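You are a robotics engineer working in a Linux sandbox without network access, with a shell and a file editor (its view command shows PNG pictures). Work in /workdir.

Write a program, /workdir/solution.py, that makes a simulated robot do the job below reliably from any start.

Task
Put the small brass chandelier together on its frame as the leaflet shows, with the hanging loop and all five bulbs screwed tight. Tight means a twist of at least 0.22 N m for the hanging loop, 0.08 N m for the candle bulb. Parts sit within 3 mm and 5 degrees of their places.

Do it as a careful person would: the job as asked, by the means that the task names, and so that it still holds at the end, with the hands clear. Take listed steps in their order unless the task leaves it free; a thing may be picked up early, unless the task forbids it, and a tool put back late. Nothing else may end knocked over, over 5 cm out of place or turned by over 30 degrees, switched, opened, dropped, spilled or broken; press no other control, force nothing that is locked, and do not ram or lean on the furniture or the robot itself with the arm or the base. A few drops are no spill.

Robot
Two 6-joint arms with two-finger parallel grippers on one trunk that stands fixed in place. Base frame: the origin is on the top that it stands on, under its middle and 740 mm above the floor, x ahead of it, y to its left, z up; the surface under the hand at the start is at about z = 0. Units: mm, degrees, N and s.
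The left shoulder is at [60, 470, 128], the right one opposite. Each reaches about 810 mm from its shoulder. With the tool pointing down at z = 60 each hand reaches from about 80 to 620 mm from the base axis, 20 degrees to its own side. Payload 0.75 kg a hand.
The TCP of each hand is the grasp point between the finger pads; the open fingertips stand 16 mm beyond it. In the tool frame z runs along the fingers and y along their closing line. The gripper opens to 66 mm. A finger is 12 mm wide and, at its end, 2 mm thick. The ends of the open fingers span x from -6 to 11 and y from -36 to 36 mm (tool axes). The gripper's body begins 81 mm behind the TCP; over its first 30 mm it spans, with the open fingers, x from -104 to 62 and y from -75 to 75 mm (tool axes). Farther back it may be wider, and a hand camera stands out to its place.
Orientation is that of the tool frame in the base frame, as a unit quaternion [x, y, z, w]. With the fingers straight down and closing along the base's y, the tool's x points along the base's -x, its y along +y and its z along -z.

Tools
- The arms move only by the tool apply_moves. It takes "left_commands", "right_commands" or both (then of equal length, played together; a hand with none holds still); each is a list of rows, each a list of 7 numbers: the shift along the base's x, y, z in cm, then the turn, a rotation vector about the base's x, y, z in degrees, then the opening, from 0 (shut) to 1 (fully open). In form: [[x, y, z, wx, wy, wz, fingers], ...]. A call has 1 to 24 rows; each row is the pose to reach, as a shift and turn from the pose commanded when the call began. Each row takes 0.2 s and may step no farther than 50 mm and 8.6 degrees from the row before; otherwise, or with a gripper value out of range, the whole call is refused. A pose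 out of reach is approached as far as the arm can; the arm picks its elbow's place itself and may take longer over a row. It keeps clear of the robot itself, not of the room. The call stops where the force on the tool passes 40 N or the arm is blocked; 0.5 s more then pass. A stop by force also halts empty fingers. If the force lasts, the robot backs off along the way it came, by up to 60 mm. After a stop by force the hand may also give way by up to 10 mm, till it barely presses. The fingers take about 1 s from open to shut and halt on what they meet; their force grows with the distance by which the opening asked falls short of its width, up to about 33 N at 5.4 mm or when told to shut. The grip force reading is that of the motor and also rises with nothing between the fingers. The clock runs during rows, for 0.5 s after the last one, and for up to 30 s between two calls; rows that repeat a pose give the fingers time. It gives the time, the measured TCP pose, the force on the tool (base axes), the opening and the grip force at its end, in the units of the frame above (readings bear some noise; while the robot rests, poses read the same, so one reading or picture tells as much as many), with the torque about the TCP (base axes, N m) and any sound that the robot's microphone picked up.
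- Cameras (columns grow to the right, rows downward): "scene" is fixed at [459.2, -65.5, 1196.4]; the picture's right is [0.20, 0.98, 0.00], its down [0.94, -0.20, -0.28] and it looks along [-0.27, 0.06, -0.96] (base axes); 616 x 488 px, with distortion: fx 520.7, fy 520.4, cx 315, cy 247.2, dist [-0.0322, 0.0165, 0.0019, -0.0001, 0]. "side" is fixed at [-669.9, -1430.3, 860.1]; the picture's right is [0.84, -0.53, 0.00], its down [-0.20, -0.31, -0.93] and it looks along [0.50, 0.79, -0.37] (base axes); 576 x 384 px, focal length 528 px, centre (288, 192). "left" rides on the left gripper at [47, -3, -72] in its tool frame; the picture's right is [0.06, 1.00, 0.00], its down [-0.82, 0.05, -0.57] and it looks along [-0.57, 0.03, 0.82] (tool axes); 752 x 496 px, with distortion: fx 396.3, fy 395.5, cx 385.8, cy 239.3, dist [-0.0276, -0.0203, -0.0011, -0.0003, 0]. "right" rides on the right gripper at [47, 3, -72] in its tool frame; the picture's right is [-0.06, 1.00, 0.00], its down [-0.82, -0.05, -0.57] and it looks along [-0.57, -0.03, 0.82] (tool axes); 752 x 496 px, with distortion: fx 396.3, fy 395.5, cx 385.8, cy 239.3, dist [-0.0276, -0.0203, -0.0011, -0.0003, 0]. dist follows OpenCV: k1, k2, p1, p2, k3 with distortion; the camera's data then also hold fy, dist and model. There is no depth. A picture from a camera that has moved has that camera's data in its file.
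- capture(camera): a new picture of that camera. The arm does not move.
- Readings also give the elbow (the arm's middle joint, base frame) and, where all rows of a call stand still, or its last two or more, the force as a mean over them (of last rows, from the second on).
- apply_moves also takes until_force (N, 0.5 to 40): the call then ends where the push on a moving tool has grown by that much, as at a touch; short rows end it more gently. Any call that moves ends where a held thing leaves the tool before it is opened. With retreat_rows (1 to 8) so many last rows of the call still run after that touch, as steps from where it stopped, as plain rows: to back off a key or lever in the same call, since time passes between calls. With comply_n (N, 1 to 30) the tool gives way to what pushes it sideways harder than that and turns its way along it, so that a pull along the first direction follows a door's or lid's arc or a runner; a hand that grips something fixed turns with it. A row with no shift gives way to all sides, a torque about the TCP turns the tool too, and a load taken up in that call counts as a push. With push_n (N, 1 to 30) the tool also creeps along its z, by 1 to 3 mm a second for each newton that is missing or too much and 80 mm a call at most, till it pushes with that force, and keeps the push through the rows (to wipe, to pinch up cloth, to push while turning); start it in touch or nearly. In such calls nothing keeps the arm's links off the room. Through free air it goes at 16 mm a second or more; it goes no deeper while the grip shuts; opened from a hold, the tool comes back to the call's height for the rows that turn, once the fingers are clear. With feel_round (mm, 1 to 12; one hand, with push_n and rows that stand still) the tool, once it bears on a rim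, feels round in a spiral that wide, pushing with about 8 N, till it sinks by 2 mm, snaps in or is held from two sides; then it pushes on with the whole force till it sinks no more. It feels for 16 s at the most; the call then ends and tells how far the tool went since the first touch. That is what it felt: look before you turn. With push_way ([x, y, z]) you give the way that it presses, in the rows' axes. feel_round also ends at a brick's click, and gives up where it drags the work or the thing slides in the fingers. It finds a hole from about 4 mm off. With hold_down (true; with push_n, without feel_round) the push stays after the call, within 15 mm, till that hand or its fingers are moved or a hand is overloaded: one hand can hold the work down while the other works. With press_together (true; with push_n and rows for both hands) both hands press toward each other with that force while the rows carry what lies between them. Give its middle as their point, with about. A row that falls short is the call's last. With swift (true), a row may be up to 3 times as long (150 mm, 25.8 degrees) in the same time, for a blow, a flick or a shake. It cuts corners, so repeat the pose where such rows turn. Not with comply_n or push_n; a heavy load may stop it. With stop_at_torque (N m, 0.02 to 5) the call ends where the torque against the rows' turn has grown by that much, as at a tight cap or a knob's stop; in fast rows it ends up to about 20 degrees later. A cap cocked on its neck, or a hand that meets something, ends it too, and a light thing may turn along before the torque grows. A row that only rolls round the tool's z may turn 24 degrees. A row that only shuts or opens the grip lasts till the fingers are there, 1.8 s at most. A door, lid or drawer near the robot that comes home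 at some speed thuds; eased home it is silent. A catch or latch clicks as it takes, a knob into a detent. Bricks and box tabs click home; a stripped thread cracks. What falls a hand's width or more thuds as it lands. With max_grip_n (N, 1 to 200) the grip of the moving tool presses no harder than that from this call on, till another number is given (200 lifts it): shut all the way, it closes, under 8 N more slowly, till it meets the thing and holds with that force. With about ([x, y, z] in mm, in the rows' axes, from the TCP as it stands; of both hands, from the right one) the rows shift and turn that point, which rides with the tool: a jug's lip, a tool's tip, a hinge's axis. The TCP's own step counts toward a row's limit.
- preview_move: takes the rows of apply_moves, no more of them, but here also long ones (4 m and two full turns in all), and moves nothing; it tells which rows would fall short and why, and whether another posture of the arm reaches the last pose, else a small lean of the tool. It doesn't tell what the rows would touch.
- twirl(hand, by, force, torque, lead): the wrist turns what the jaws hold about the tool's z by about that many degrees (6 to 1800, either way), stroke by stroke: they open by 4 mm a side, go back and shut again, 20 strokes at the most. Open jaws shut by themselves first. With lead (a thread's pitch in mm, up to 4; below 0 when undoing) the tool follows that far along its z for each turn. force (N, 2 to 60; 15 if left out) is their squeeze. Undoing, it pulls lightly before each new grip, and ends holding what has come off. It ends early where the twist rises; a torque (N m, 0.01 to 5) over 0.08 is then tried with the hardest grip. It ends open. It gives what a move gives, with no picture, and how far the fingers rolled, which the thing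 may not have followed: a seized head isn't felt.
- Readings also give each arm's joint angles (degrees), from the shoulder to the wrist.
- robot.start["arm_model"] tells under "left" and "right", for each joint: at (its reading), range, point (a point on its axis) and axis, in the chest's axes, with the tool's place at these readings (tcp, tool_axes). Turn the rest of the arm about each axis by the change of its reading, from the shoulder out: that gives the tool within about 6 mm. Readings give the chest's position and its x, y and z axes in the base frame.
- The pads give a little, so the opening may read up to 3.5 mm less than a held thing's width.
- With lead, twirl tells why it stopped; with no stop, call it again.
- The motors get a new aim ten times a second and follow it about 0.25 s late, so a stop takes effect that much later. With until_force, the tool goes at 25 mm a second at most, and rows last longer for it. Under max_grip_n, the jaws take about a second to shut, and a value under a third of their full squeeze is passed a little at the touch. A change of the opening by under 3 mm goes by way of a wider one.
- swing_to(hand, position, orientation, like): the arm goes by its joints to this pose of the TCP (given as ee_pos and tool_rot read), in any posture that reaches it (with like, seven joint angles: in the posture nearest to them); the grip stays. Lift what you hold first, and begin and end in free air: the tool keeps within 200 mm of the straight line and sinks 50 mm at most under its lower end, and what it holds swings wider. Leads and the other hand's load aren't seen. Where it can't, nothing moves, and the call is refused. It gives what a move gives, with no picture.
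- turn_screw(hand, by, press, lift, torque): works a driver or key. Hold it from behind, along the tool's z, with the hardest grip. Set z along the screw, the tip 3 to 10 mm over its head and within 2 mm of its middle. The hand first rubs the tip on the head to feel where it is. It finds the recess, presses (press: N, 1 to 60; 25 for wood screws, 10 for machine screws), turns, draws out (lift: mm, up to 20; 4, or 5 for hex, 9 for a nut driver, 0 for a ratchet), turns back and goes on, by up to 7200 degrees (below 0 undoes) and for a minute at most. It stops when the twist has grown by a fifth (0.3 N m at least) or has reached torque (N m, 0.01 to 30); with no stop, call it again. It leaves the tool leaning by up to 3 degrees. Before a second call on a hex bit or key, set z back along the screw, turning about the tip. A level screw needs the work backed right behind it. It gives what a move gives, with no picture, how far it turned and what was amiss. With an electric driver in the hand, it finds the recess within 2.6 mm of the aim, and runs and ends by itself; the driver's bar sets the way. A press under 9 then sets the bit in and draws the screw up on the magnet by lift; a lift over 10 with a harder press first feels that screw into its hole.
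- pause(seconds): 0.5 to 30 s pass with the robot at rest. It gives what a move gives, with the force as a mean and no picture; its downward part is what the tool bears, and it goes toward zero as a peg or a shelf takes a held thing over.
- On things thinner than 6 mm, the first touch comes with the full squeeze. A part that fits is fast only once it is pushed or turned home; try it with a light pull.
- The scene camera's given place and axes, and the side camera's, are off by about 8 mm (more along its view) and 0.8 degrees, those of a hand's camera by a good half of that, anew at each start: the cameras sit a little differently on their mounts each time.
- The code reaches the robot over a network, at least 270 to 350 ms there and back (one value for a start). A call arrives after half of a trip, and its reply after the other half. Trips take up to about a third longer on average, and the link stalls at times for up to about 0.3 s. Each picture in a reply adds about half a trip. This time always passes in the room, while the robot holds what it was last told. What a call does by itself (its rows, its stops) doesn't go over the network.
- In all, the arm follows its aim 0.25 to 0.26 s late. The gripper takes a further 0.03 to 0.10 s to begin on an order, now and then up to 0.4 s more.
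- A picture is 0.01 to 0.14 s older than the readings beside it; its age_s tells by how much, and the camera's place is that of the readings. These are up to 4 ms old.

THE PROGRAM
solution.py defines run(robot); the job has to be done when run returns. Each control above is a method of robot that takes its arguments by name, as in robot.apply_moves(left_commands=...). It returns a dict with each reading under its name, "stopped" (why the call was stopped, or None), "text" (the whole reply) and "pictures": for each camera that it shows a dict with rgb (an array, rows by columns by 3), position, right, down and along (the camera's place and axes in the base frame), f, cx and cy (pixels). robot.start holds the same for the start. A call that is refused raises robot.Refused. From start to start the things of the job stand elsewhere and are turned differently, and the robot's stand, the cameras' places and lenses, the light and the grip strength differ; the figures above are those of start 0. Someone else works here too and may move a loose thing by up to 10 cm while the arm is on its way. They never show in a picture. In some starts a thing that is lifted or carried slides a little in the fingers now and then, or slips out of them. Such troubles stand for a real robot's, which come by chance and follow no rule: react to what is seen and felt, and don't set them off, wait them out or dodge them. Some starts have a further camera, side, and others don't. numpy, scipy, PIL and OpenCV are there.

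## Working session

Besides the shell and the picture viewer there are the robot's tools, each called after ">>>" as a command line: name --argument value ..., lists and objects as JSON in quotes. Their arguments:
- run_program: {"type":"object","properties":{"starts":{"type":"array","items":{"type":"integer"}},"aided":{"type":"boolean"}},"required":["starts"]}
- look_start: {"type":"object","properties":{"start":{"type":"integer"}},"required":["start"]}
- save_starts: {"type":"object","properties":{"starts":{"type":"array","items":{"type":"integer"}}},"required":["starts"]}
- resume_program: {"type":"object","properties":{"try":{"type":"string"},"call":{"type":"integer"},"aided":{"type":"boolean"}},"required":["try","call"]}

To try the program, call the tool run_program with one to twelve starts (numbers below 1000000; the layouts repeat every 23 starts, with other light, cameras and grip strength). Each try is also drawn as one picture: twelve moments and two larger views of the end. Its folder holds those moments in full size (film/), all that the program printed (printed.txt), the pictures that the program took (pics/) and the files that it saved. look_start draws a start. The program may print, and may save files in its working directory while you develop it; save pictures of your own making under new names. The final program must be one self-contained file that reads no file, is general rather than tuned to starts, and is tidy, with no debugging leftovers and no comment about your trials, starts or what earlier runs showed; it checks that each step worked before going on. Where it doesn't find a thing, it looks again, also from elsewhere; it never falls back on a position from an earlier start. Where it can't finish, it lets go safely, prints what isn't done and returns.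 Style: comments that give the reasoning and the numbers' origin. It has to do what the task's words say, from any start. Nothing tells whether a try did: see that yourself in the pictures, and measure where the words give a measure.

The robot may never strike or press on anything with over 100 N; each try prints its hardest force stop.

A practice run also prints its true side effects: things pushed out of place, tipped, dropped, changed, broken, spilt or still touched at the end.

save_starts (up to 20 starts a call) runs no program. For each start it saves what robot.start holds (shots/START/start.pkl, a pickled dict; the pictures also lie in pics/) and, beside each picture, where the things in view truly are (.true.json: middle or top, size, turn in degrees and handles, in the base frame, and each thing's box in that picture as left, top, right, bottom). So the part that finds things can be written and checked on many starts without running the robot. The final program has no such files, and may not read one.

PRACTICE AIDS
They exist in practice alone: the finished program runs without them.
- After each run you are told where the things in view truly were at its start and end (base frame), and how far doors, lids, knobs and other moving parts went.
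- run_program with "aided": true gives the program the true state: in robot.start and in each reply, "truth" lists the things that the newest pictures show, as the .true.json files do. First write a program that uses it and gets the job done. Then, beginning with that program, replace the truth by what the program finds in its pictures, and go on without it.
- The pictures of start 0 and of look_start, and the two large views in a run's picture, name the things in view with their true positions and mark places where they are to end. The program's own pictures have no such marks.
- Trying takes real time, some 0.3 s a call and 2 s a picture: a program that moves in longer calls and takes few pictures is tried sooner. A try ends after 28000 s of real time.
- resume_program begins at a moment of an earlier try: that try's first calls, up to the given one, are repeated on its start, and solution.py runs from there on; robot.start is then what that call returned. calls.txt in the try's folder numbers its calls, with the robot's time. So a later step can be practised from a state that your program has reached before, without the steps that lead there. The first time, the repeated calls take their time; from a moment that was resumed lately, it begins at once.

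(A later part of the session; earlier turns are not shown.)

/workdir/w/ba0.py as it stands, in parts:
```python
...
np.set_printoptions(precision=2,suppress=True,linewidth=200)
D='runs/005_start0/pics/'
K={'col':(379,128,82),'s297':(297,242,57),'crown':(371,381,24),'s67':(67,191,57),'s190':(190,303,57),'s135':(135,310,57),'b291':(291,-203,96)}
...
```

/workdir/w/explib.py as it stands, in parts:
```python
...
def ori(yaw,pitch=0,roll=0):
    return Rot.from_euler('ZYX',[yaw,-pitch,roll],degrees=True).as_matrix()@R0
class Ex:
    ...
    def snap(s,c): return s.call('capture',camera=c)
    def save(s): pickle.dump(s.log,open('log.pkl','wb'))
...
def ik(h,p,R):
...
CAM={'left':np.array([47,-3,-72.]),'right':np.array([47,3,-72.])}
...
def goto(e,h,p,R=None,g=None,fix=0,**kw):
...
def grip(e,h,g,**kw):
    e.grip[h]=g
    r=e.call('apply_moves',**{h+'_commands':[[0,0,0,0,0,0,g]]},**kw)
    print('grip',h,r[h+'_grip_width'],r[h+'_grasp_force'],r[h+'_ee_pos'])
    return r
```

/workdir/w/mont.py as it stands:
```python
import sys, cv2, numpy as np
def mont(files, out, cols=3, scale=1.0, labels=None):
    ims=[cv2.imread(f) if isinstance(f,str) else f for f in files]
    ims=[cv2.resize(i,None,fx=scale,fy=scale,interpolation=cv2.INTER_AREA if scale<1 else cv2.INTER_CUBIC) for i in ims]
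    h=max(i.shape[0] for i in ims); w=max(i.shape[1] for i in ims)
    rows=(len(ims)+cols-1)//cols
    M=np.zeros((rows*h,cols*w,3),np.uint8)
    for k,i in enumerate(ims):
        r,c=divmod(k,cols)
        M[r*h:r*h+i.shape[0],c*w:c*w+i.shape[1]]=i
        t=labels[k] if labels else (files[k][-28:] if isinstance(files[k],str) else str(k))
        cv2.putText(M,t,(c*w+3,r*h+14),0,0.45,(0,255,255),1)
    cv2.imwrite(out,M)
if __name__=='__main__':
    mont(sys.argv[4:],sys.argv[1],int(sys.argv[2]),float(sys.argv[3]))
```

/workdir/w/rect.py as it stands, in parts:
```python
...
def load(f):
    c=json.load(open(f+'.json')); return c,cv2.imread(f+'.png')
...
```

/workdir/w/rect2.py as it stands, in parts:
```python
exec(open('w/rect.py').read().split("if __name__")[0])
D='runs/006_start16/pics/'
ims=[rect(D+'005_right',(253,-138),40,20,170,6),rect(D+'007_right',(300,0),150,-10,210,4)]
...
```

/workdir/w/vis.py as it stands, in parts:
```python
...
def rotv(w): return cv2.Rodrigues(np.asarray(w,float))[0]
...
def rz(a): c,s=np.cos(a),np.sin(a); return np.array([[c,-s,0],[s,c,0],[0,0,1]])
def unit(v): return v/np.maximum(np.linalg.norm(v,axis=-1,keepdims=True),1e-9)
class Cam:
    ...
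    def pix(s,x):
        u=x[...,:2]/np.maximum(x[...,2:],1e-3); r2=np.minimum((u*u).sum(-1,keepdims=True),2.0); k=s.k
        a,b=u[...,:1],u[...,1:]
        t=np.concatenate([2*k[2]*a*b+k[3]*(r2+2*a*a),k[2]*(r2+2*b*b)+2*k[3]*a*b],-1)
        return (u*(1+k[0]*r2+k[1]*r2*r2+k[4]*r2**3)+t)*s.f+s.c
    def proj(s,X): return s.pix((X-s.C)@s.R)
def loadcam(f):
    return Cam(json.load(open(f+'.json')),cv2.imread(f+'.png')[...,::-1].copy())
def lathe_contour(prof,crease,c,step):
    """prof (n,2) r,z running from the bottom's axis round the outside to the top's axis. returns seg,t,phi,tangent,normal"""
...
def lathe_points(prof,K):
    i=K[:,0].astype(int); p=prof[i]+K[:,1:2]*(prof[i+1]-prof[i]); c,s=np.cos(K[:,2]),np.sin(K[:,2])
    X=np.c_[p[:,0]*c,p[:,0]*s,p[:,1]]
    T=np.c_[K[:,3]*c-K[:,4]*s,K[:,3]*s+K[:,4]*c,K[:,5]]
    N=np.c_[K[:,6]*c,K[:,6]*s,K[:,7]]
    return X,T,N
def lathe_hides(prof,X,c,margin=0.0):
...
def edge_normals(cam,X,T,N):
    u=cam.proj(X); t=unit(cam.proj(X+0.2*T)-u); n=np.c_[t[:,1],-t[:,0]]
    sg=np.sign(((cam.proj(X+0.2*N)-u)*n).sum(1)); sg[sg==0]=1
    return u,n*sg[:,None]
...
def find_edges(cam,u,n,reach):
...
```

View /workdir/w/a.png

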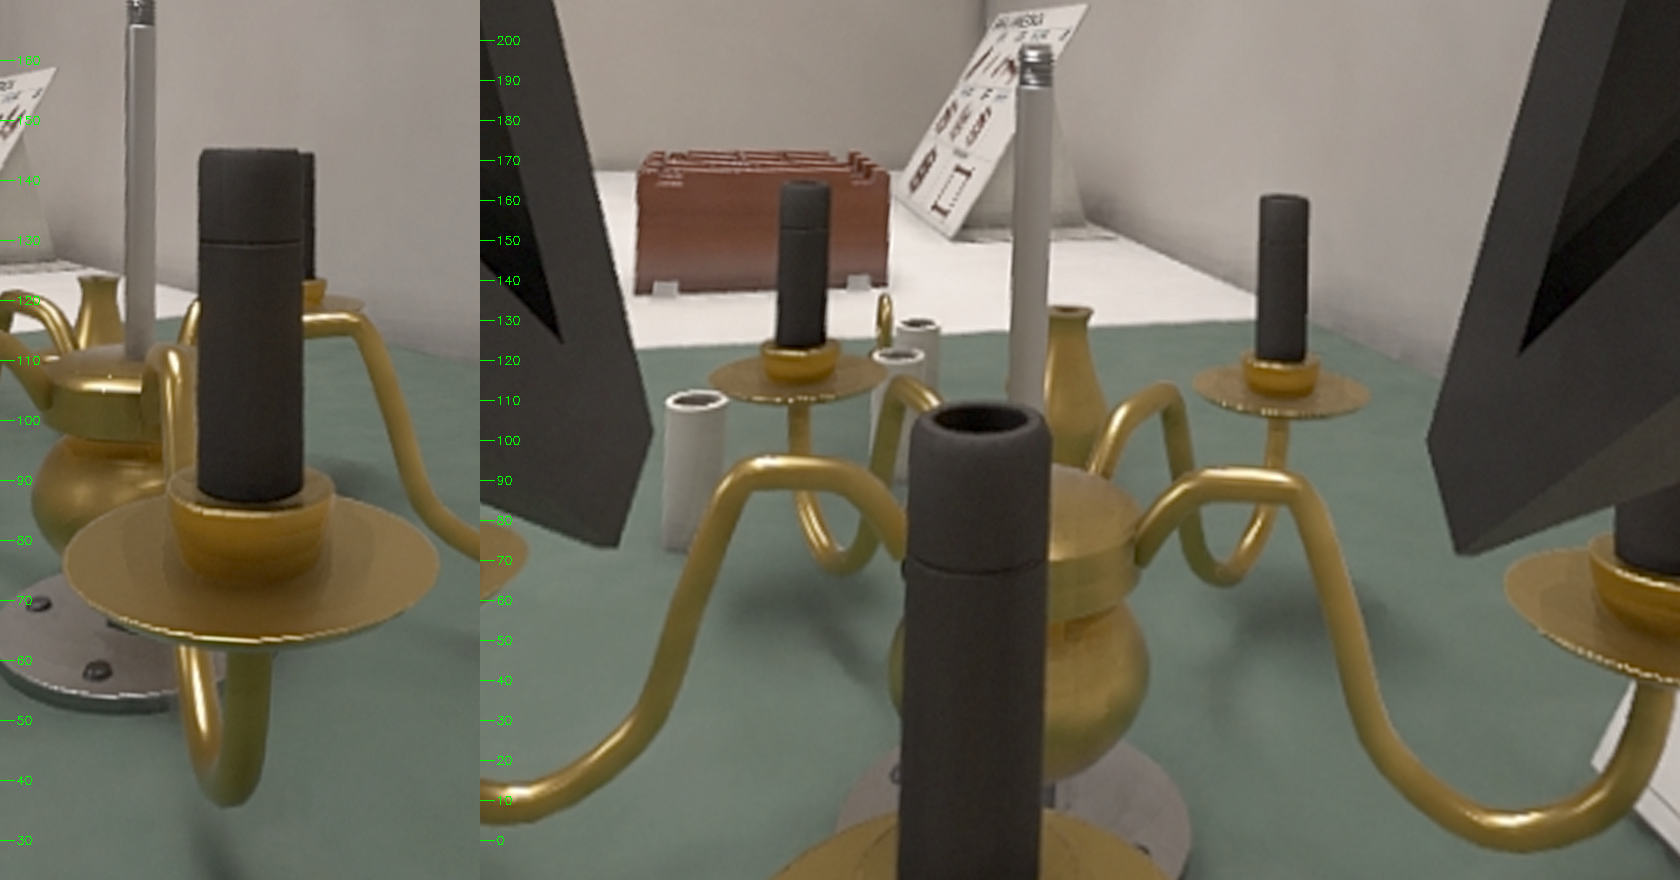

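```bash
cd /workdir; cat > w/ba1.py <<'E'
import sys,glob,pickle,os; sys.path.insert(0,'w')
from vis import *
from mont import mont
np.set_printoptions(precision=2,suppress=True,linewidth=200)
S0=dict(
 socket=[(0,85),(8.7,85),(8.7,143),(7.6,145),(6.2,145),(0,145)],
 cup=[(0,73),(9,73),(12.5,79),(13.5,85),(0,85)],
 dish=[(0,72),(10,72),(30.5,76),(30.5,77),(0,77)],
 stem=[(0,80),(5,80),(5,193),(4.2,195),(0,195)],
 hub=[(0,62),(29.5,62),(29.5,74),(20,78),(0,80)],
 ball=[(0,12),(15,16),(27,27),(32,42),(28,54),(20,60),(0,60)],
 base=[(0,0),(45,0),(45,4),(0,4)],
 column=[(0,0),(19.5,0),(19.5,0.5),(13.5,4),(11.8,9),(14,14),(20,22),(23,31),(21.5,39),(13.5,56),(10.3,67),(9.8,75),(10.6,80),(12.5,82),(5.3,82),(0,82)],
 crown=[(0,0),(13.5,0),(12,3),(12.3,8),(19,12),(25.8,15),(26.3,19.5),(22,22),(12,24),(5.3,24.3),(0,24.3)],
 sleeve=[(0,0),(12,0),(12,57),(9.5,57),(0,57)],
 bulb=[(0,0),(3,0),(6,3.5),(6,14),(9.3,14),(12.5,27),(16,36),(17,47),(15.8,58),(12.3,71),(7,83),(3,88),(0,88)],
 collar=[(0,0),(13,0),(12.6,6),(9.7,14.5),(7.5,18),(0,19)],
 arm=[(29,68),(42,82),(52,86),(68,85),(74,78),(87,35),(105,18),(122,14),(138,22),(147,42),(148,72)],
 misc=[(148,4.3)])
S0={k:np.array(v,float) for k,v in S0.items()}
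CREASE=dict(socket=[4],cup=[3],dish=[],stem=[],hub=[],ball=[],base=[],column=[13,14],crown=[9],sleeve=[2,3],bulb=[],collar=[])
NAMES={'brass column':'column','brass crown':'crown','candle sleeve':'sleeve','candle bulb':'bulb','hanging loop':'collar'}
def pieces(P,run):
    """list of (kind, origin fn deps)"""
    f=('frame',run); out=[]
    for k in('stem','hub','ball','base'): out.append((k,f,None))
    for i in range(5):
        for k in('socket','cup','dish','arm'): out.append((k,f,i))
    for key in P:
        if key[0]=='part' and key[1]==run: out.append((key[2],key,None))
    return out
def place(P,pc):
    k,key,i=pc; v=P[key]
    if key[0]=='part': return np.eye(3),np.array([v[0],v[1],8. if k=='bulb' else 0])
    if i is None: return np.eye(3),np.array([v[0],v[1],0])
    R=rz(np.radians(v[2]+180-72*i)); return R,np.array([v[0],v[1],0])+(0 if k=='arm' else R[:,0]*P['shape','misc'][0])
def prof(P,k): return P['shape',k].reshape(-1,2)
def tube_K(path,step):
    out=[]
    for i in range(len(path)-1):
        m=max(1,int(np.linalg.norm(path[i+1]-path[i])/step))
        for t in(np.arange(m)+.5)/m: out+=[(i,t,1),(i,t,-1)]
    return np.array(out)
def points(P,pc,K,C):
    R,o=place(P,pc); p=prof(P,pc[0])
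    if pc[0]=='arm':
        p=np.c_[p[:,0],np.zeros(len(p)),p[:,1]]@R.T+o; i=K[:,0].astype(int); T=unit(p[i+1]-p[i]); A=p[i]+K[:,1:2]*(p[i+1]-p[i])
        N=unit(np.cross(T,A-C))*K[:,2:3]; return A+N*P['shape','misc'][1],T,N
    X,T,N=lathe_points(p,K); return X@R.T+o,T@R.T,N@R.T
def contours(P,cam,run,px=5):
    pcs=pieces(P,run); out=[]
    for pc in pcs:
        R,o=place(P,pc); c=(cam.C-o)@R; p=prof(P,pc[0]); step=px*np.linalg.norm(c-[0,0,p[:,1].mean()])/cam.f[0]
        K=tube_K(p,step*1.5) if pc[0]=='arm' else lathe_contour(p,CREASE[pc[0]],c,step)
        if pc[0]=='column': K=K[(K[:,8]==0)|(K[:,0]>=13)]
        out.append(K)
    X,T,N=[np.vstack(a) for a in zip(*[points(P,pc,K,cam.C) for pc,K in zip(pcs,out)])]
    own=np.concatenate([np.full(len(K),j) for j,K in enumerate(out)])
    u,n=edge_normals(cam,X,T,N)
    ok=((X-cam.C)@cam.R[:,2]>20)&(u[:,0]>4)&(u[:,0]<cam.w-5)&(u[:,1]>4)&(u[:,1]<cam.h-5)
    ok[ok]=~cam.mask[u[ok,1].astype(int),u[ok,0].astype(int)]
    for j,pc in enumerate(pcs):
        R,o=place(P,pc); k=np.flatnonzero(ok)
        if pc[0]=='arm': continue
        h=lathe_hides(prof(P,pc[0]),(X[k]+0.3*N[k]-o)@R,(cam.C-o)@R); ok[k[h]]=False
    return [(pc,K[ok[own==j]]) for j,(pc,K) in enumerate(zip(pcs,out)) if ok[own==j].any()]
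def setpose(P,cam,name):
    d=P['cam',name]; cam.R=rotv(np.radians(d[3:]))@cam.R0; cam.C=cam.C0+d[:3]
def allpts(P,cam,cs):
    X,T,N=[np.vstack(a) for a in zip(*[points(P,pc,K,cam.C) for pc,K in cs])]
    return (X,)+edge_normals(cam,X,T,N)
def coarse(P,cam,name,run,rad=40):
    cs=contours(P,cam,run,6)
    if not cs: return
    X,u,n=allpts(P,cam,cs)
    F=cv2.GaussianBlur(cam.feat,(0,0),1.5); gx=cv2.Sobel(F,cv2.CV_32F,1,0)/8; gy=cv2.Sobel(F,cv2.CV_32F,0,1)/8
    a=(gx*gx-gy*gy).sum(2); b=2*(gx*gy).sum(2); m=np.hypot(a,b); w=1/(m+9); a=a*w*~cam.mask; b=b*w*~cam.mask
    a=cv2.GaussianBlur(a,(0,0),1.2); b=cv2.GaussianBlur(b,(0,0),1.2)
    best=(-1,None); cam_R=cam.R
    x=(X-cam.C)@cam.R; ca=n[:,0]**2-n[:,1]**2; cb=2*n[:,0]*n[:,1]
    A=np.pad(a,rad+40); B=np.pad(b,rad+40)
    for roll in(-4,-2,0,2,4):
      for sc in(0.96,1,1.04):
        uu=np.round(cam.pix(x@rz(np.radians(roll)).T*[sc,sc,1])).astype(int)+40; Sx=0
        for (i,j),p,q in zip(uu,ca,cb):
            if 0<=i<cam.w+79 and 0<=j<cam.h+79: Sx=Sx+p*A[j:j+2*rad+1:2,i:i+2*rad+1:2]+q*B[j:j+2*rad+1:2,i:i+2*rad+1:2]
        k=np.unravel_index(np.argmax(Sx),Sx.shape)
        if Sx[k]>best[0]: best=(Sx[k],cam.pix(x@rz(np.radians(roll)).T*[sc,sc,1])+[2*k[1]-rad,2*k[0]-rad])
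    from scipy.optimize import least_squares
    def f(d):
        P['cam',name]=d; setpose(P,cam,name); return np.r_[(cam.proj(X)-best[1]).ravel()/np.sqrt(len(X))*2,d[:3]/8,d[3:]/4]
    f(least_squares(f,P['cam',name].copy()).x)
    return best[0]/len(X)
def solve(P,cams,free,reach,prior,sig=0.7):
    keys=[k for k in P if free(k)]; off={}; n=0
    for k in keys: off[k]=n; n+=len(P[k])
    H=np.zeros((n,n)); g=np.zeros(n); stats={}
    for name,cam in cams.items():
        setpose(P,cam,name); cs=contours(P,cam,name[0]); rs=[]
        for pc,K in cs:
            X,T,N=points(P,pc,K,cam.C); u,nn=edge_normals(cam,X,T,N); d,st=find_edges(cam,u,nn,reach)
            w=np.clip((st-2)/8,0,1)/(1+(d/max(sig,reach/4))**2)**2*0.25; rs.append(d[st>4])
            G=np.stack([((cam.proj(X+e*0.1)-u)*nn).sum(1)*10 for e in np.eye(3)],1)
            J=[];I=[]
            if ('cam',name) in off: J.append(np.c_[-G,-np.cross(X-cam.C,G)*np.pi/180]); I+=list(off['cam',name]+np.arange(6))
            for key in(pc[1],('shape',pc[0]),('shape','misc')):
                if key in off and not(key[1]=='misc' and pc[2] is None):
                    for j in range(len(P[key])):
                        P[key][j]+=0.01; J.append((((points(P,pc,K,cam.C)[0]-X)*G).sum(1)*100)[:,None]); P[key][j]-=0.01; I.append(off[key]+j)
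            if J:
                J=np.hstack(J); H[np.ix_(I,I)]+=J.T@(J*w[:,None]); g[I]+=J.T@(w*d)
        rs=np.concatenate(rs) if rs else np.zeros(0); stats[name]=(len(rs),np.mean(abs(rs)<1).round(2),np.median(abs(rs)).round(2))
    for k in keys:
        W,m=prior(k); I=off[k]+np.arange(len(m)); W=np.diag(1/np.array(W,float)**2) if np.ndim(W)==1 else W
        H[np.ix_(I,I)]+=W; g[I]+=W@(m-P[k])
    x=np.linalg.solve(H,g)
    for k in keys: P[k]=P[k]+x[off[k]:off[k]+len(P[k])]
    for name,cam in cams.items(): setpose(P,cam,name)
    Cv=np.sqrt(np.diag(np.linalg.inv(H)))
    return stats,{k:Cv[off[k]:off[k]+len(P[k])] for k in keys}
def draw(P,cam,name,s=1):
    setpose(P,cam,name); im=cv2.resize((255*(cam.rgb[...,::-1]/255)**.7).astype(np.uint8),None,fx=s,fy=s,interpolation=cv2.INTER_CUBIC); cs=contours(P,cam,name[0],4)
    if cs:
        X,u,n=allpts(P,cam,cs); d,st=find_edges(cam,u,n,3)
        for p,dd,ss in zip(u,d,st): cv2.circle(im,tuple(np.round(((p+.5)*s-.5)*16).astype(int)),12,(0,255,0) if abs(dd)<0.8 and ss>3 else (0,0,255),-1,cv2.LINE_AA,4)
    return im
def openmask(cam,hand):
    m=np.zeros((cam.h,cam.w),np.uint8); dy=10 if hand=='right' else 0
    cv2.fillPoly(m,[np.array([(0,215+3*dy),(235,150+dy),(275,150+dy),(280,215+dy),(175-dy*3,496),(0,496)]),np.array([(752,240-3*dy),(535,165-2*dy),(495,165-2*dy),(490,215-dy),(575+dy,496),(752,496)])],1)
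    cam.mask=m>0
def truth(start):
    T={}
    for f in glob.glob(f'shots/{start%23}/pics/*.true.json'):
        for x in json.load(open(f))['things']: T[(x['name'],tuple(x['centre']))]=x
    return list(T.values())
def prior_fn(P0):
    def prior(k):
        if k[0]=='cam': return [15,15,15,5,5,5],np.zeros(6)
        if k[0]=='part': return [.3,.3],P0[k]
        if k[0]=='frame': return [30,30,10],P0[k]
        p=S0[k[1]]; 
        if k[1]=='misc': return [5,1],p.ravel()
        n=len(p); W=np.zeros((2*n,2*n)); d=np.diff(p,axis=0)
        for i in range(n):
            W[2*i,2*i]+=1e6 if p[i,0]==0 else 1/3**2; W[2*i+1,2*i+1]+=1e6 if p[i,1] in(0,57,88) else 1/6**2
        for i in range(n-1):
            for a in(0,1):
                w=1e4 if d[i,a]==0 else 1/(0.3+0.08*np.linalg.norm(d[i]))**2
                if a==0 and (p[i,0]==0 or p[i+1,0]==0): w=0
                I=[2*i+a,2*i+2+a]; W[np.ix_(I,I)]+=w*np.array([[1,-1],[-1,1]])
        return W,p.ravel()
    return prior
if __name__=='__main__':
    P={('shape',k):v.ravel().copy() for k,v in S0.items()}; cams={}
    use={'005_start0':'000_left 000_right 003_left 005_left 008_left 010_left 013_left 015_left 018_left 020_left 022_left 051_right 053_right 056_right 058_right 060_right 063_right 065_right 068_right 070_right'.split(),
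     '006_start16':'000_left 000_right 005_right 007_right 009_right 012_right 014_right'.split()}
    for run,L in use.items():
        P['frame',run]=np.array([299,5,-1.]) if '005' in run else np.array([299,0,-1.])
        for j,t in enumerate(truth(int(run.split('start')[1]))):
            if t['name'] in NAMES: P['part',run,NAMES[t['name']],j]=np.array(t['centre'][:2])
        for n in L:
            c=loadcam(f'runs/{run}/pics/{n}'); openmask(c,n[4:]); cams[run,n]=c; P['cam',(run,n)]=np.zeros(6)
    P0={k:v.copy() for k,v in P.items()}; prior=prior_fn(P0)
    for name,c in cams.items(): print(name,coarse(P,c,name,name[0]),P['cam',name])
    for reach in(12,10,8,6): solve(P,cams,lambda k:k[0] in('cam','frame'),reach,prior)
    for reach in(8,8,6,6,5,4,4,3,3,3): st,cv=solve(P,cams,lambda k:True,reach,prior)
    for k in P:
        if k[0]=='shape': print(k[1],prof(P,k[1]).round(1).tolist())
        if k[0]=='frame': print(k,P[k])
        if k[0]=='cam': print(k[1],P[k],cv[k],st[k[1]])
    pickle.dump(P,open('w/P1.pkl','wb'))
    N=list(cams); N=[N[i] for i in(1,6,9,15,22,23,25,26)]
    mont([draw(P,cams[n],n,1.25) for n in N],'w/a.png',2,1,[str(n) for n in N])
E
time python3 w/ba1.py
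```

```text
('005_start0', '000_left') 0.42702387835758276 [-2.4  -5.64  7.6  -0.88  1.57 -0.36]
('005_start0', '000_right') 0.4406930743778564 [  3.99   4.7  -13.66   1.82   1.24  -1.34]
('005_start0', '003_left') 0.4351090795578472 [ 0.17 -6.88 -2.55 -0.65  1.39 -0.48]
('005_start0', '005_left') 0.4554785036958435 [ 0.04 -7.63 -2.42 -0.81  1.39 -0.53]
('005_start0', '008_left') 0.5147222795337648 [-1.39 -1.05 -1.27 -1.08  0.42 -0.52]
('005_start0', '010_left') 0.47555754169366754 [-1.18 -9.98 -7.64 -0.12 -0.14  0.04]
('005_start0', '013_left') 0.5118855781840195 [ 1.29 -1.57  2.52 -0.62 -0.23  0.38]
('005_start0', '015_left') 0.5104032699696666 [ 1.42 -2.27  2.94 -0.66 -0.29  0.46]
('005_start0', '018_left') 0.573312728133308 [-1.92 -2.94 -1.56 -1.53  0.9   1.3 ]
('005_start0', '020_left') 0.6007949989962369 [-1.19 -1.84 -0.2  -1.47  1.17  0.93]
('005_start0', '022_left') 0.45171933500355366 [-0.57  0.02  0.36 -1.55  1.13  0.76]
('005_start0', '051_right') 0.49948776367191244 [  2.4    6.46 -15.65   2.01   2.    -3.01]
('005_start0', '053_right') 0.5158497410451071 [  1.79   8.86 -13.67   1.46   1.06  -1.3 ]
('005_start0', '056_right') 0.38800606189929987 [ 0.26 10.73 -9.75  0.94  2.78 -2.69]
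('005_start0', '058_right') 0.31980853754988936 [-1.39  1.89  2.34  0.93  2.85 -2.83]
('005_start0', '060_right') 0.35379289514508033 [-4.18 11.42 -8.03 -0.95  1.06 -1.44]
('005_start0', '063_right') 0.3593087772647933 [-4.34 11.22 -7.69 -0.83  1.19 -1.43]
('005_start0', '065_right') 0.4906677769379711 [ -0.62   8.45 -12.27   1.34   0.75  -1.43]
('005_start0', '068_right') 0.42389173712844885 [ 0.66 10.41 -6.09  2.42  1.62 -2.74]
('005_start0', '070_right') 0.3242723353197713 [ 1.24  5.45 -0.92  2.7   1.33 -3.16]
('006_start16', '000_left') 0.5132587678089338 [-2.82  2.49 10.62 -0.6   0.69 -0.17]
('006_start16', '000_right') 0.38057626671904377 [ 0.34 -0.51 -2.52  1.07  1.17 -1.71]
('006_start16', '005_right') 0.2293844515725137 [-2.45 -5.48  1.26  0.71  1.89  0.01]
('006_start16', '007_right') 0.22496689135559203 [-1.52 -8.61  4.02 -1.62 -2.32 -1.6 ]
('006_start16', '009_right') 0.19504046762422614 [ 1.19  1.65 -0.92 -2.13 -0.14 -1.5 ]
('006_start16', '012_right') 0.3189227167624081 [-0.45 -6.29  3.18 -0.08  1.27 -1.65]
('006_start16', '014_right') 0.3251151471692171 [-2.53 -6.03  4.58  0.94  1.25 -1.34]
socket [[0.0, 91.2], [8.9, 91.2], [8.9, 147.3], [7.2, 149.3], [5.8, 149.3], [0.0, 149.3]]
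cup [[0.0, 78.6], [7.6, 78.6], [11.5, 84.5], [13.9, 89.8], [0.0, 89.8]]
dish [[0.0, 74.8], [10.8, 74.8], [31.6, 79.5], [31.6, 80.2], [0.0, 80.2]]
stem [[0.0, 80.9], [4.9, 80.9], [4.9, 198.0], [4.2, 200.1], [0.0, 200.1]]
hub [[0.0, 67.3], [30.7, 67.3], [30.7, 79.6], [21.2, 83.5], [0.0, 85.0]]
ball [[0.0, 12.7], [14.5, 16.8], [26.7, 27.6], [33.4, 40.9], [29.3, 53.1], [21.2, 59.2], [0.0, 59.2]]
base [[0.0, 0.0], [44.5, 0.0], [44.5, 3.7], [-0.0, 3.7]]
column [[0.0, -0.0], [20.8, -0.0], [20.8, 0.4], [14.6, 3.4], [12.8, 8.0], [15.0, 12.6], [21.2, 19.6], [22.3, 28.1], [20.1, 35.9], [12.5, 53.2], [9.9, 64.5], [9.9, 72.6], [11.1, 77.6], [13.2, 79.6], [4.8, 79.6], [-0.0, 79.6]]
crown [[0.0, -0.0], [13.3, -0.0], [11.7, 2.9], [12.0, 7.7], [18.5, 11.4], [25.2, 14.0], [25.5, 18.3], [21.3, 20.7], [11.5, 22.4], [4.8, 22.5], [0.0, 22.5]]
sleeve [[0.0, -0.0], [12.0, -0.0], [12.0, 57.0], [9.4, 57.0], [-0.0, 57.0]]
bulb [[0.0, -0.0], [2.4, -0.0], [5.4, 3.3], [5.4, 12.6], [9.0, 12.6], [13.6, 25.3], [16.7, 34.5], [17.3, 46.2], [15.6, 57.1], [11.1, 70.5], [4.9, 82.7], [0.8, 88.0], [0.0, 88.0]]
collar [[0.0, -0.0], [12.5, -0.0], [11.7, 5.8], [8.7, 14.3], [6.5, 17.9], [0.0, 18.9]]
arm [[29.9, 74.9], [42.0, 90.5], [52.2, 94.6], [69.1, 94.0], [74.5, 86.8], [88.7, 40.3], [105.2, 26.8], [120.9, 24.3], [136.0, 32.6], [146.0, 51.1], [148.2, 79.5]]
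misc [[147.9, 3.6]]
('frame', '005_start0') [300.03  10.    -0.04]
('005_start0', '000_left') [-2.13 -5.55  0.91 -1.16  1.1   1.22] [0.57 0.51 0.43 0.08 0.1  0.04] (812, np.float64(0.9), np.float64(0.26))
('005_start0', '000_right') [ -0.58  11.11 -11.93   1.7    0.29  -2.1 ] [0.5  0.5  0.39 0.08 0.09 0.04] (835, np.float64(0.91), np.float64(0.23))
('005_start0', '003_left') [-2.65 -5.22  0.63 -0.92  0.96  1.  ] [0.74 0.57 0.46 0.08 0.12 0.04] (898, np.float64(0.91), np.float64(0.26))
('005_start0', '005_left') [-2.84 -5.21  0.74 -0.95  0.96  1.03] [0.7  0.56 0.45 0.08 0.11 0.04] (953, np.float64(0.89), np.float64(0.25))
('005_start0', '008_left') [-4.84 -2.62 -1.03 -0.76  0.42  1.2 ] [0.57 0.69 0.58 0.13 0.09 0.06] (753, np.float64(0.93), np.float64(0.25))
('005_start0', '010_left') [-5.25 -0.89 -1.56 -0.7  -0.09  1.24] [0.66 0.54 0.65 0.1  0.11 0.05] (912, np.float64(0.89), np.float64(0.27))
('005_start0', '013_left') [-4.17  0.99 -1.52 -0.82 -0.5   1.1 ] [0.68 0.58 0.65 0.1  0.11 0.05] (920, np.float64(0.9), np.float64(0.3))
('005_start0', '015_left') [-3.49  1.71 -1.11 -0.92 -0.55  1.04] [0.66 0.55 0.6  0.09 0.11 0.04] (979, np.float64(0.88), np.float64(0.28))
('005_start0', '018_left') [-4.24 -4.02 -0.52 -0.82  0.53  1.26] [0.7  0.83 0.62 0.14 0.12 0.06] (546, np.float64(0.94), np.float64(0.25))
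('005_start0', '020_left') [-5.16 -4.66 -0.39 -1.1   0.7   1.36] [0.66 0.68 0.68 0.11 0.1  0.06] (695, np.float64(0.86), np.float64(0.34))
('005_start0', '022_left') [-4.77 -4.38 -0.06 -1.16  0.65  1.63] [0.5  0.45 0.62 0.08 0.09 0.05] (815, np.float64(0.82), np.float64(0.37))
('005_start0', '051_right') [ -4.17  12.46 -12.05   1.72   0.15  -1.62] [1.01 0.75 0.58 0.11 0.16 0.05] (657, np.float64(0.91), np.float64(0.17))
('005_start0', '053_right') [ -4.37  12.48 -12.35   1.66   0.17  -1.65] [1.   0.74 0.56 0.1  0.15 0.04] (709, np.float64(0.94), np.float64(0.18))
('005_start0', '056_right') [-10.07   8.96 -12.93   2.1    0.1   -1.89] [0.63 0.71 0.8  0.13 0.1  0.06] (787, np.float64(0.87), np.float64(0.27))
('005_start0', '058_right') [-11.34   4.35 -13.32   2.3    0.01  -1.86] [0.71 0.51 0.8  0.09 0.11 0.05] (904, np.float64(0.88), np.float64(0.28))
('005_start0', '060_right') [-11.76   1.93 -12.09   1.71  -0.11  -1.61] [0.85 0.67 0.78 0.11 0.13 0.05] (881, np.float64(0.77), np.float64(0.32))
('005_start0', '063_right') [-11.07  -0.4  -13.18   2.02   0.08  -1.61] [0.77 0.63 0.72 0.1  0.12 0.05] (856, np.float64(0.85), np.float64(0.28))
('005_start0', '065_right') [ -6.1   11.11 -12.21   2.1   -0.31  -1.97] [0.95 1.15 0.92 0.19 0.15 0.08] (398, np.float64(0.92), np.float64(0.22))
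('005_start0', '068_right') [-4.53 13.42 -8.39  2.76 -0.16 -2.28] [0.73 0.57 0.9  0.11 0.12 0.05] (656, np.float64(0.89), np.float64(0.21))
('005_start0', '070_right') [-2.35 13.05 -4.97  2.95 -0.49 -2.81] [0.58 0.4  0.78 0.07 0.1  0.05] (812, np.float64(0.86), np.float64(0.3))
('frame', '006_start16') [299.76   6.24  -0.08]
('006_start16', '000_left') [-3.49  2.86  3.28 -0.71  0.3   0.22] [0.92 1.25 0.76 0.16 0.15 0.08] (563, np.float64(0.75), np.float64(0.44))
('006_start16', '000_right') [-10.33   3.59  -5.13   1.68  -1.53  -1.4 ] [0.78 0.94 0.55 0.11 0.14 0.06] (731, np.float64(0.79), np.float64(0.4))
('006_start16', '005_right') [-6.58 -2.49 -2.15  1.87 -1.06 -0.6 ] [0.56 0.66 0.45 0.08 0.09 0.08] (683, np.float64(0.67), np.float64(0.55))
('006_start16', '007_right') [-1.6  -3.54  1.41 -0.32 -1.97 -1.9 ] [0.64 0.72 0.62 0.1  0.09 0.09] (731, np.float64(0.58), np.float64(0.77))
('006_start16', '009_right') [-1.07  5.33  2.36 -1.84 -0.92 -2.02] [0.53 0.71 0.6  0.13 0.09 0.09] (672, np.float64(0.5), np.float64(1.01))
('006_start16', '012_right') [-4.65  2.09  1.92  0.1  -1.02 -1.54] [0.43 0.67 0.55 0.11 0.08 0.07] (910, np.float64(0.56), np.float64(0.86))
('006_start16', '014_right') [-5.62  0.58  1.42  0.67 -1.12 -1.14] [0.5  0.63 0.75 0.09 0.14 0.06] (786, np.float64(0.63), np.float64(0.73))
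real	1m31.100s
user	1m31.705s
sys	0m0.867s
```

View /workdir/w/a.png

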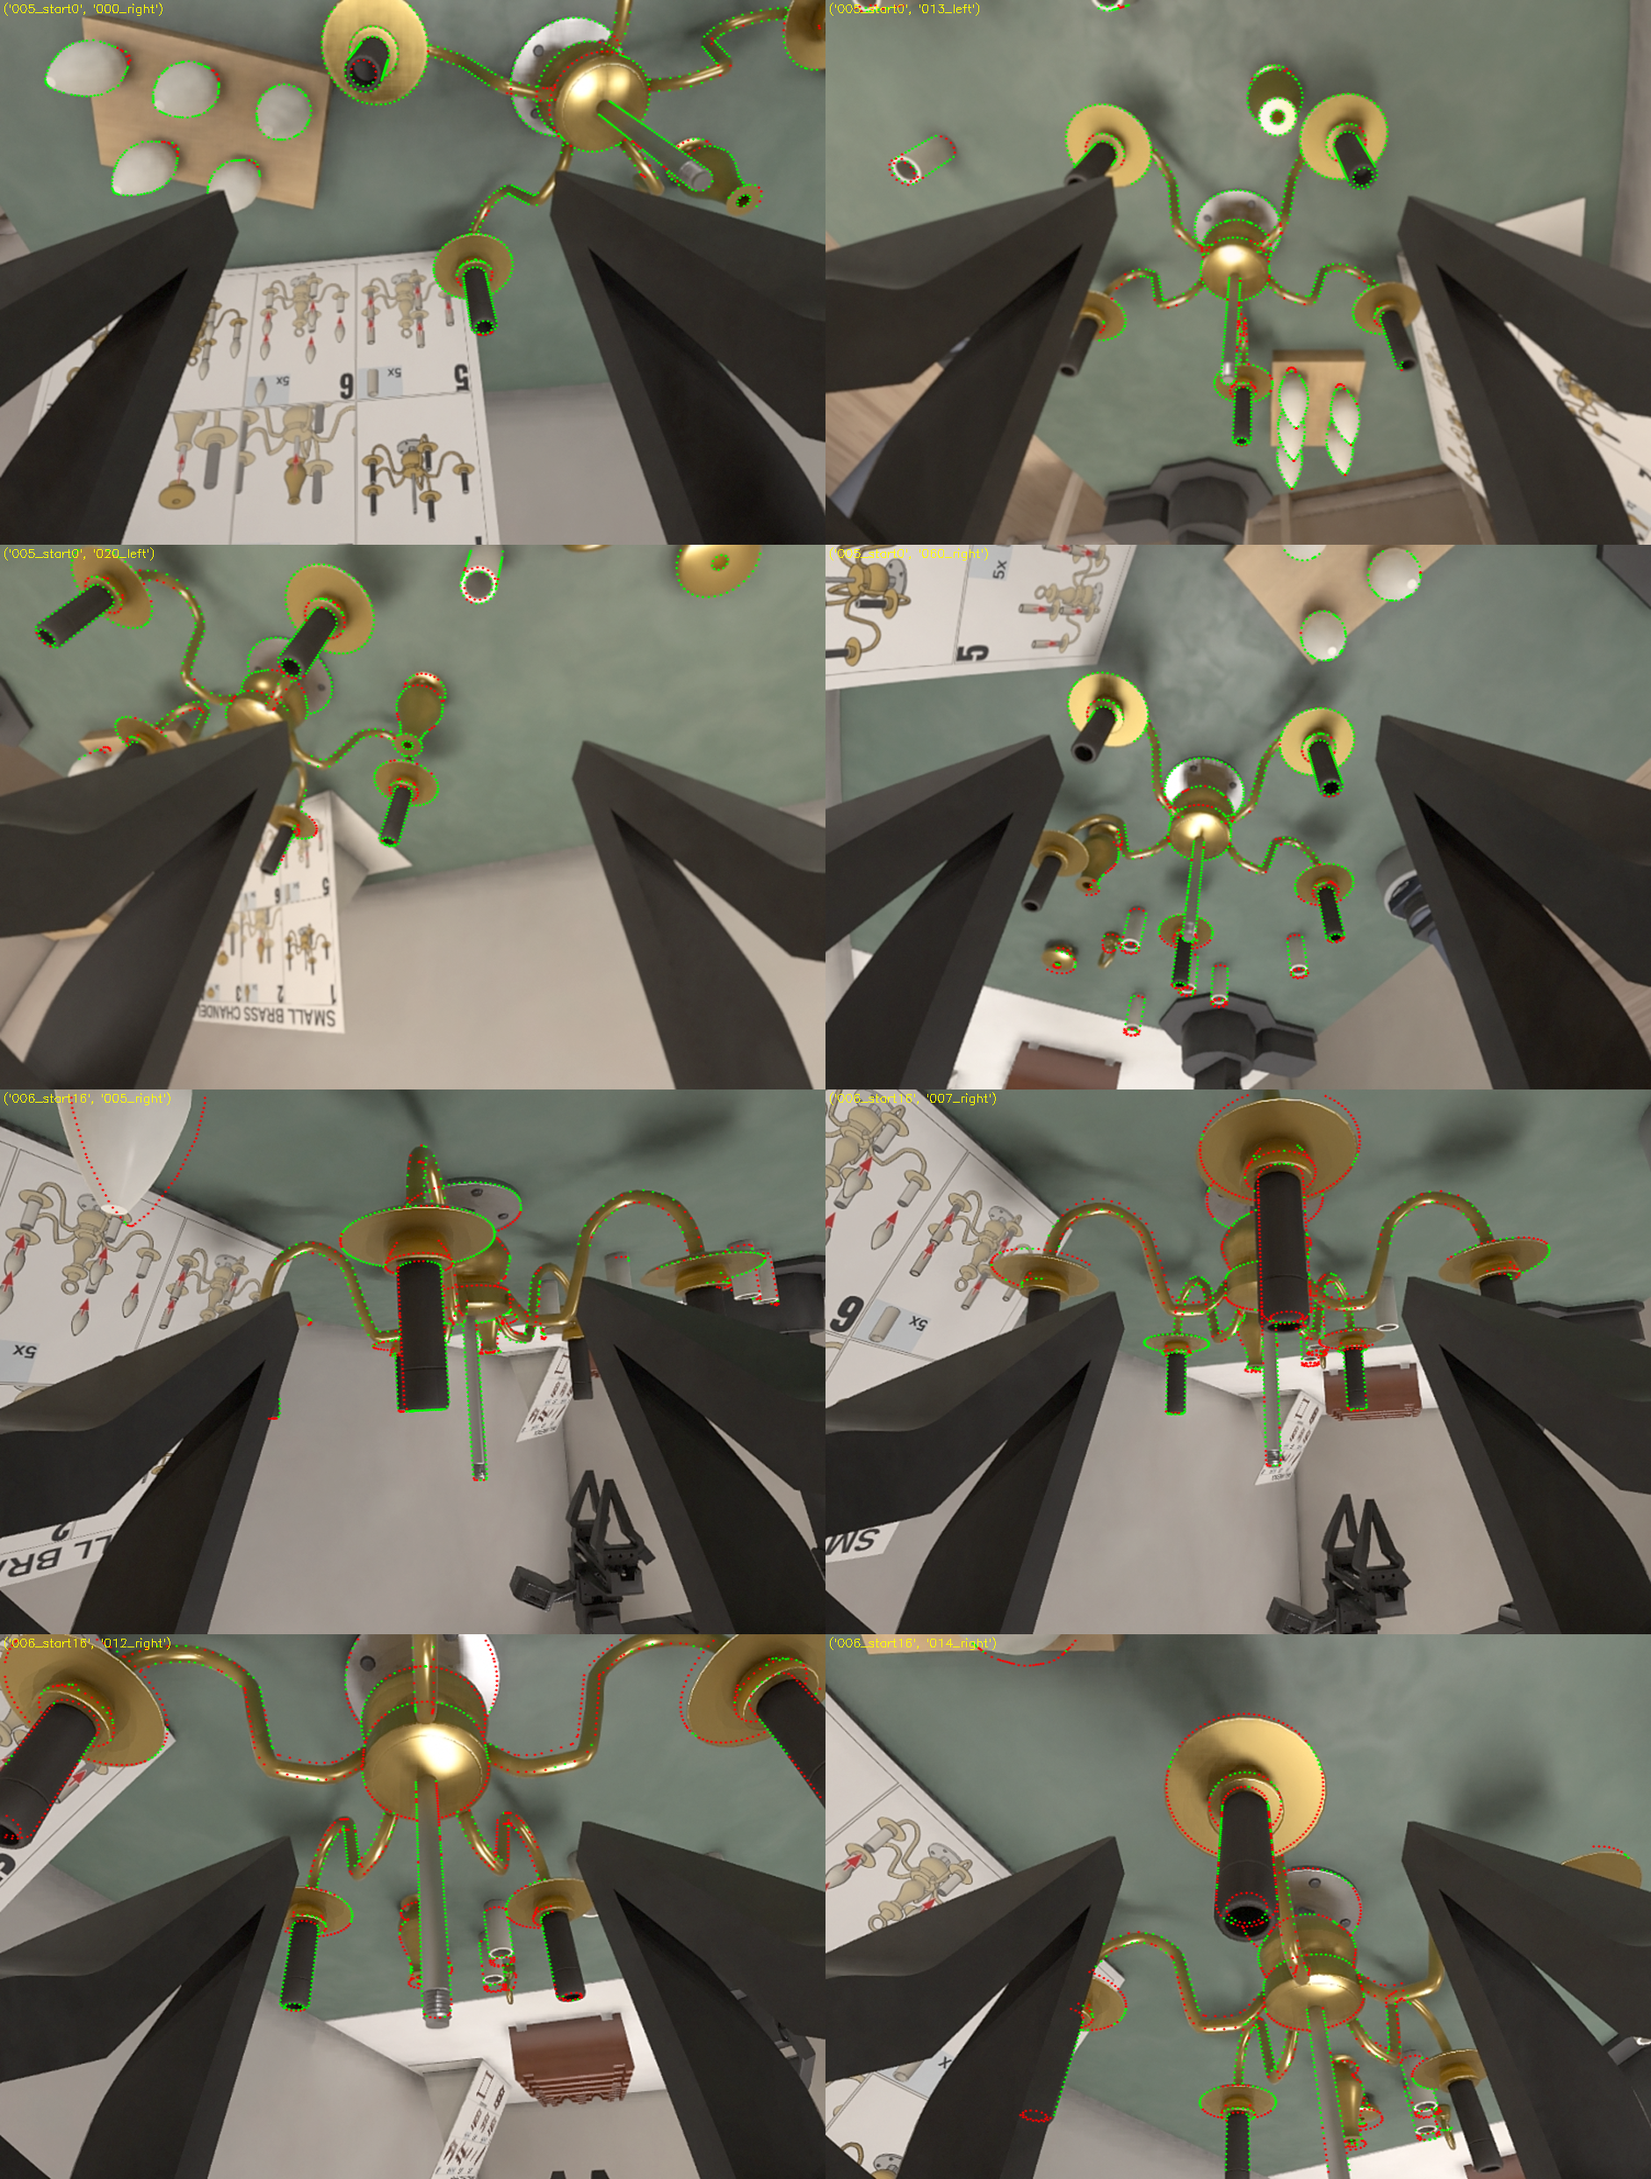

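```bash
cd /workdir; cat > w/ba2.py <<'E'
from ba1 import *
P=pickle.load(open('w/P1.pkl','rb')); run='006_start16'
parts={k:v for k,v in P.items() if k[0]=='part' and k[1]==run}
P={k:v for k,v in P.items() if k[0]=='shape' or (k[0]=='frame' and k[1]==run)}
cams={}
for n in '000_left 000_right 005_right 007_right 009_right 012_right 014_right'.split():
    c=loadcam(f'runs/{run}/pics/{n}'); openmask(c,n[4:]); cams[run,n]=c; P['cam',(run,n)]=np.zeros(6)
P0={k:v.copy() for k,v in P.items()}; prior=prior_fn(P0)
for name,c in cams.items(): print(name,coarse(P,c,name,name[0]),P['cam',name])
for reach in(16,16,12,12,10,8,6,5,4,3,3): st,cv=solve(P,cams,lambda k:k[0] in('cam',),reach,prior)
for k in P:
    if k[0]=='cam': print(k[1],P[k],cv[k],st[k[1]])
N=list(cams)[1:]
mont([draw(P,cams[n],n,1.1) for n in N],'w/a.png',2,1,[str(n) for n in N])
E
time python3 w/ba2.py
```

```text
('006_start16', '000_left') 0.5937993282778449 [ 0.55 -1.49 -2.67 -0.53  0.4  -0.29]
('006_start16', '000_right') 0.5707415378488725 [ 0.19  1.66 -2.22  1.85  0.52 -1.32]
('006_start16', '005_right') 0.42225690574180974 [-0.32 -0.45  0.08  1.55 -0.76  0.43]
('006_start16', '007_right') 0.46206457748324836 [-1.68 -9.31  4.48 -0.33 -0.59 -1.9 ]
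('006_start16', '009_right') 0.45073183717828175 [ 2.47 -0.48 -0.12 -0.23 -0.38 -1.01]
('006_start16', '012_right') 0.4992020708362841 [ 1.33 -0.5   0.43  0.34 -0.4  -0.34]
('006_start16', '014_right') 0.4472193157571185 [ 0.04  0.31 -0.08  1.18  0.93 -1.39]
('006_start16', '000_left') [-3.22 -1.68 -0.5  -0.57  0.19  0.37] [0.75 1.11 1.1  0.19 0.14 0.07] (350, np.float64(0.91), np.float64(0.26))
('006_start16', '000_right') [-10.92   2.84  -5.4    1.82  -1.64  -1.36] [0.74 0.75 0.58 0.13 0.16 0.07] (548, np.float64(0.92), np.float64(0.31))
('006_start16', '005_right') [-6.46 -2.24 -3.74  2.23 -1.24 -0.6 ] [0.38 0.36 0.44 0.09 0.08 0.07] (563, np.float64(0.73), np.float64(0.44))
('006_start16', '007_right') [-3.45 -4.77 -4.52  0.64 -1.85 -2.23] [0.25 0.27 0.35 0.06 0.07 0.05] (772, np.float64(0.84), np.float64(0.38))
('006_start16', '009_right') [-3.93 -3.61 -4.73  0.85 -1.64 -2.16] [0.35 0.24 0.36 0.09 0.06 0.07] (762, np.float64(0.76), np.float64(0.46))
('006_start16', '012_right') [-5.91 -1.61 -5.49  1.58 -1.8  -1.41] [0.25 0.25 0.29 0.09 0.06 0.05] (914, np.float64(0.8), np.float64(0.43))
('006_start16', '014_right') [-7.38 -1.08 -5.55  1.51 -1.88 -1.16] [0.25 0.22 0.4  0.08 0.09 0.04] (749, np.float64(0.79), np.float64(0.43))
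real	0m10.352s
user	0m10.203s
sys	0m0.274s
```

```bash
cd /workdir; cat w/explib.py > solution.py; cat >> solution.py <<'E'
def okq(q): return q is not None and 8<q[4]<120 and 22<q[2]<165 and abs(q[3])<110 and abs(q[5])<160 and q[1]>-70
def pathok(h,a,b):
    w=Rot.from_matrix(b[1]@a[1].T).as_rotvec(); last=None
    for t in np.linspace(0,1,25):
        p=a[0]+(b[0]-a[0])*t; R=Rot.from_rotvec(w*t).as_matrix()@a[1]; q=ik(h,p,R)
        if not okq(q): return False
        if last is not None and abs(q-last).max()>25: return False
        last=q
        for c in [(0,0,16),(62,75,-81),(62,-75,-81),(-30,75,-81),(-30,-75,-81),(-110,25,-90),(-110,-25,-90)]:
            x=p+R@np.array(c,float)
            if np.hypot(x[0]-300,x[1])<60 and x[2]<225: return False
            if np.hypot(x[0]-300,x[1])<215 and x[2]<175: return False
            if x[2]<125: return False
            if np.hypot(x[0],x[1])<90: return False
            if x[0]>420 and x[1]<-20 and x[2]<300: return False
    return True
def run(robot):
    e=Ex(robot); rng=np.random.default_rng(int(abs(robot.start['left_ee_pos'][1])*10))
    try:
        goto(e,'right',[250,-430,330],ori(0))
        for h,sg in(('left',1),('right',-1)):
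            goto(e,h,[270,sg*170,290],ori(-sg*60))
            n=0
            for it in range(200000):
                if n>=34: break
                p=np.array([rng.uniform(100,470),sg*rng.uniform(-110,380),rng.uniform(140,340)])
                hd=np.degrees(np.arctan2(5-p[1],300-p[0]))+rng.uniform(-35,35)
                R=ori(hd,rng.choice([0,0,rng.uniform(-15,50)]),rng.choice([0,0,rng.uniform(-15,15)]))
                C=p+R@CAM[h]; d=np.array([300,5,80])-C; d=d/np.linalg.norm(d)
                v=d@R@np.array([-.82,0,-.57]); 
                if not -0.42<v<0.3: continue
                if not pathok(h,e.cmd[h],(p,R)): continue
                goto(e,h,p,R); e.snap(h); n+=1
                if n%6==0:
                    q=p+rng.normal(0,4,3); goto(e,h,q,Rot.from_rotvec(rng.normal(0,.02,3)).as_matrix()@R); e.snap(h)
            for it in range(20000):
                mid=(np.array([rng.uniform(150,400),sg*rng.uniform(100,380),rng.uniform(240,340)]),ori(rng.uniform(-180,180),rng.uniform(0,30)))
                end=(np.array([250,sg*400,330.]),ori(0,0))
                if pathok(h,e.cmd[h],mid) and pathok(h,mid,end): break
            goto(e,h,*mid); goto(e,h,*end)
            goto(e,h,[260,sg*300,380],ori(0,55))
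            for g in (1,.8,.65,.5,.35,.2,0.1,0):
                grip(e,h,g); e.snap(h)
            goto(e,h,[250,sg*430,330],ori(0),g=1)
        e.snap('scene')
    finally: e.save()
E
```

```text
(no output)
```

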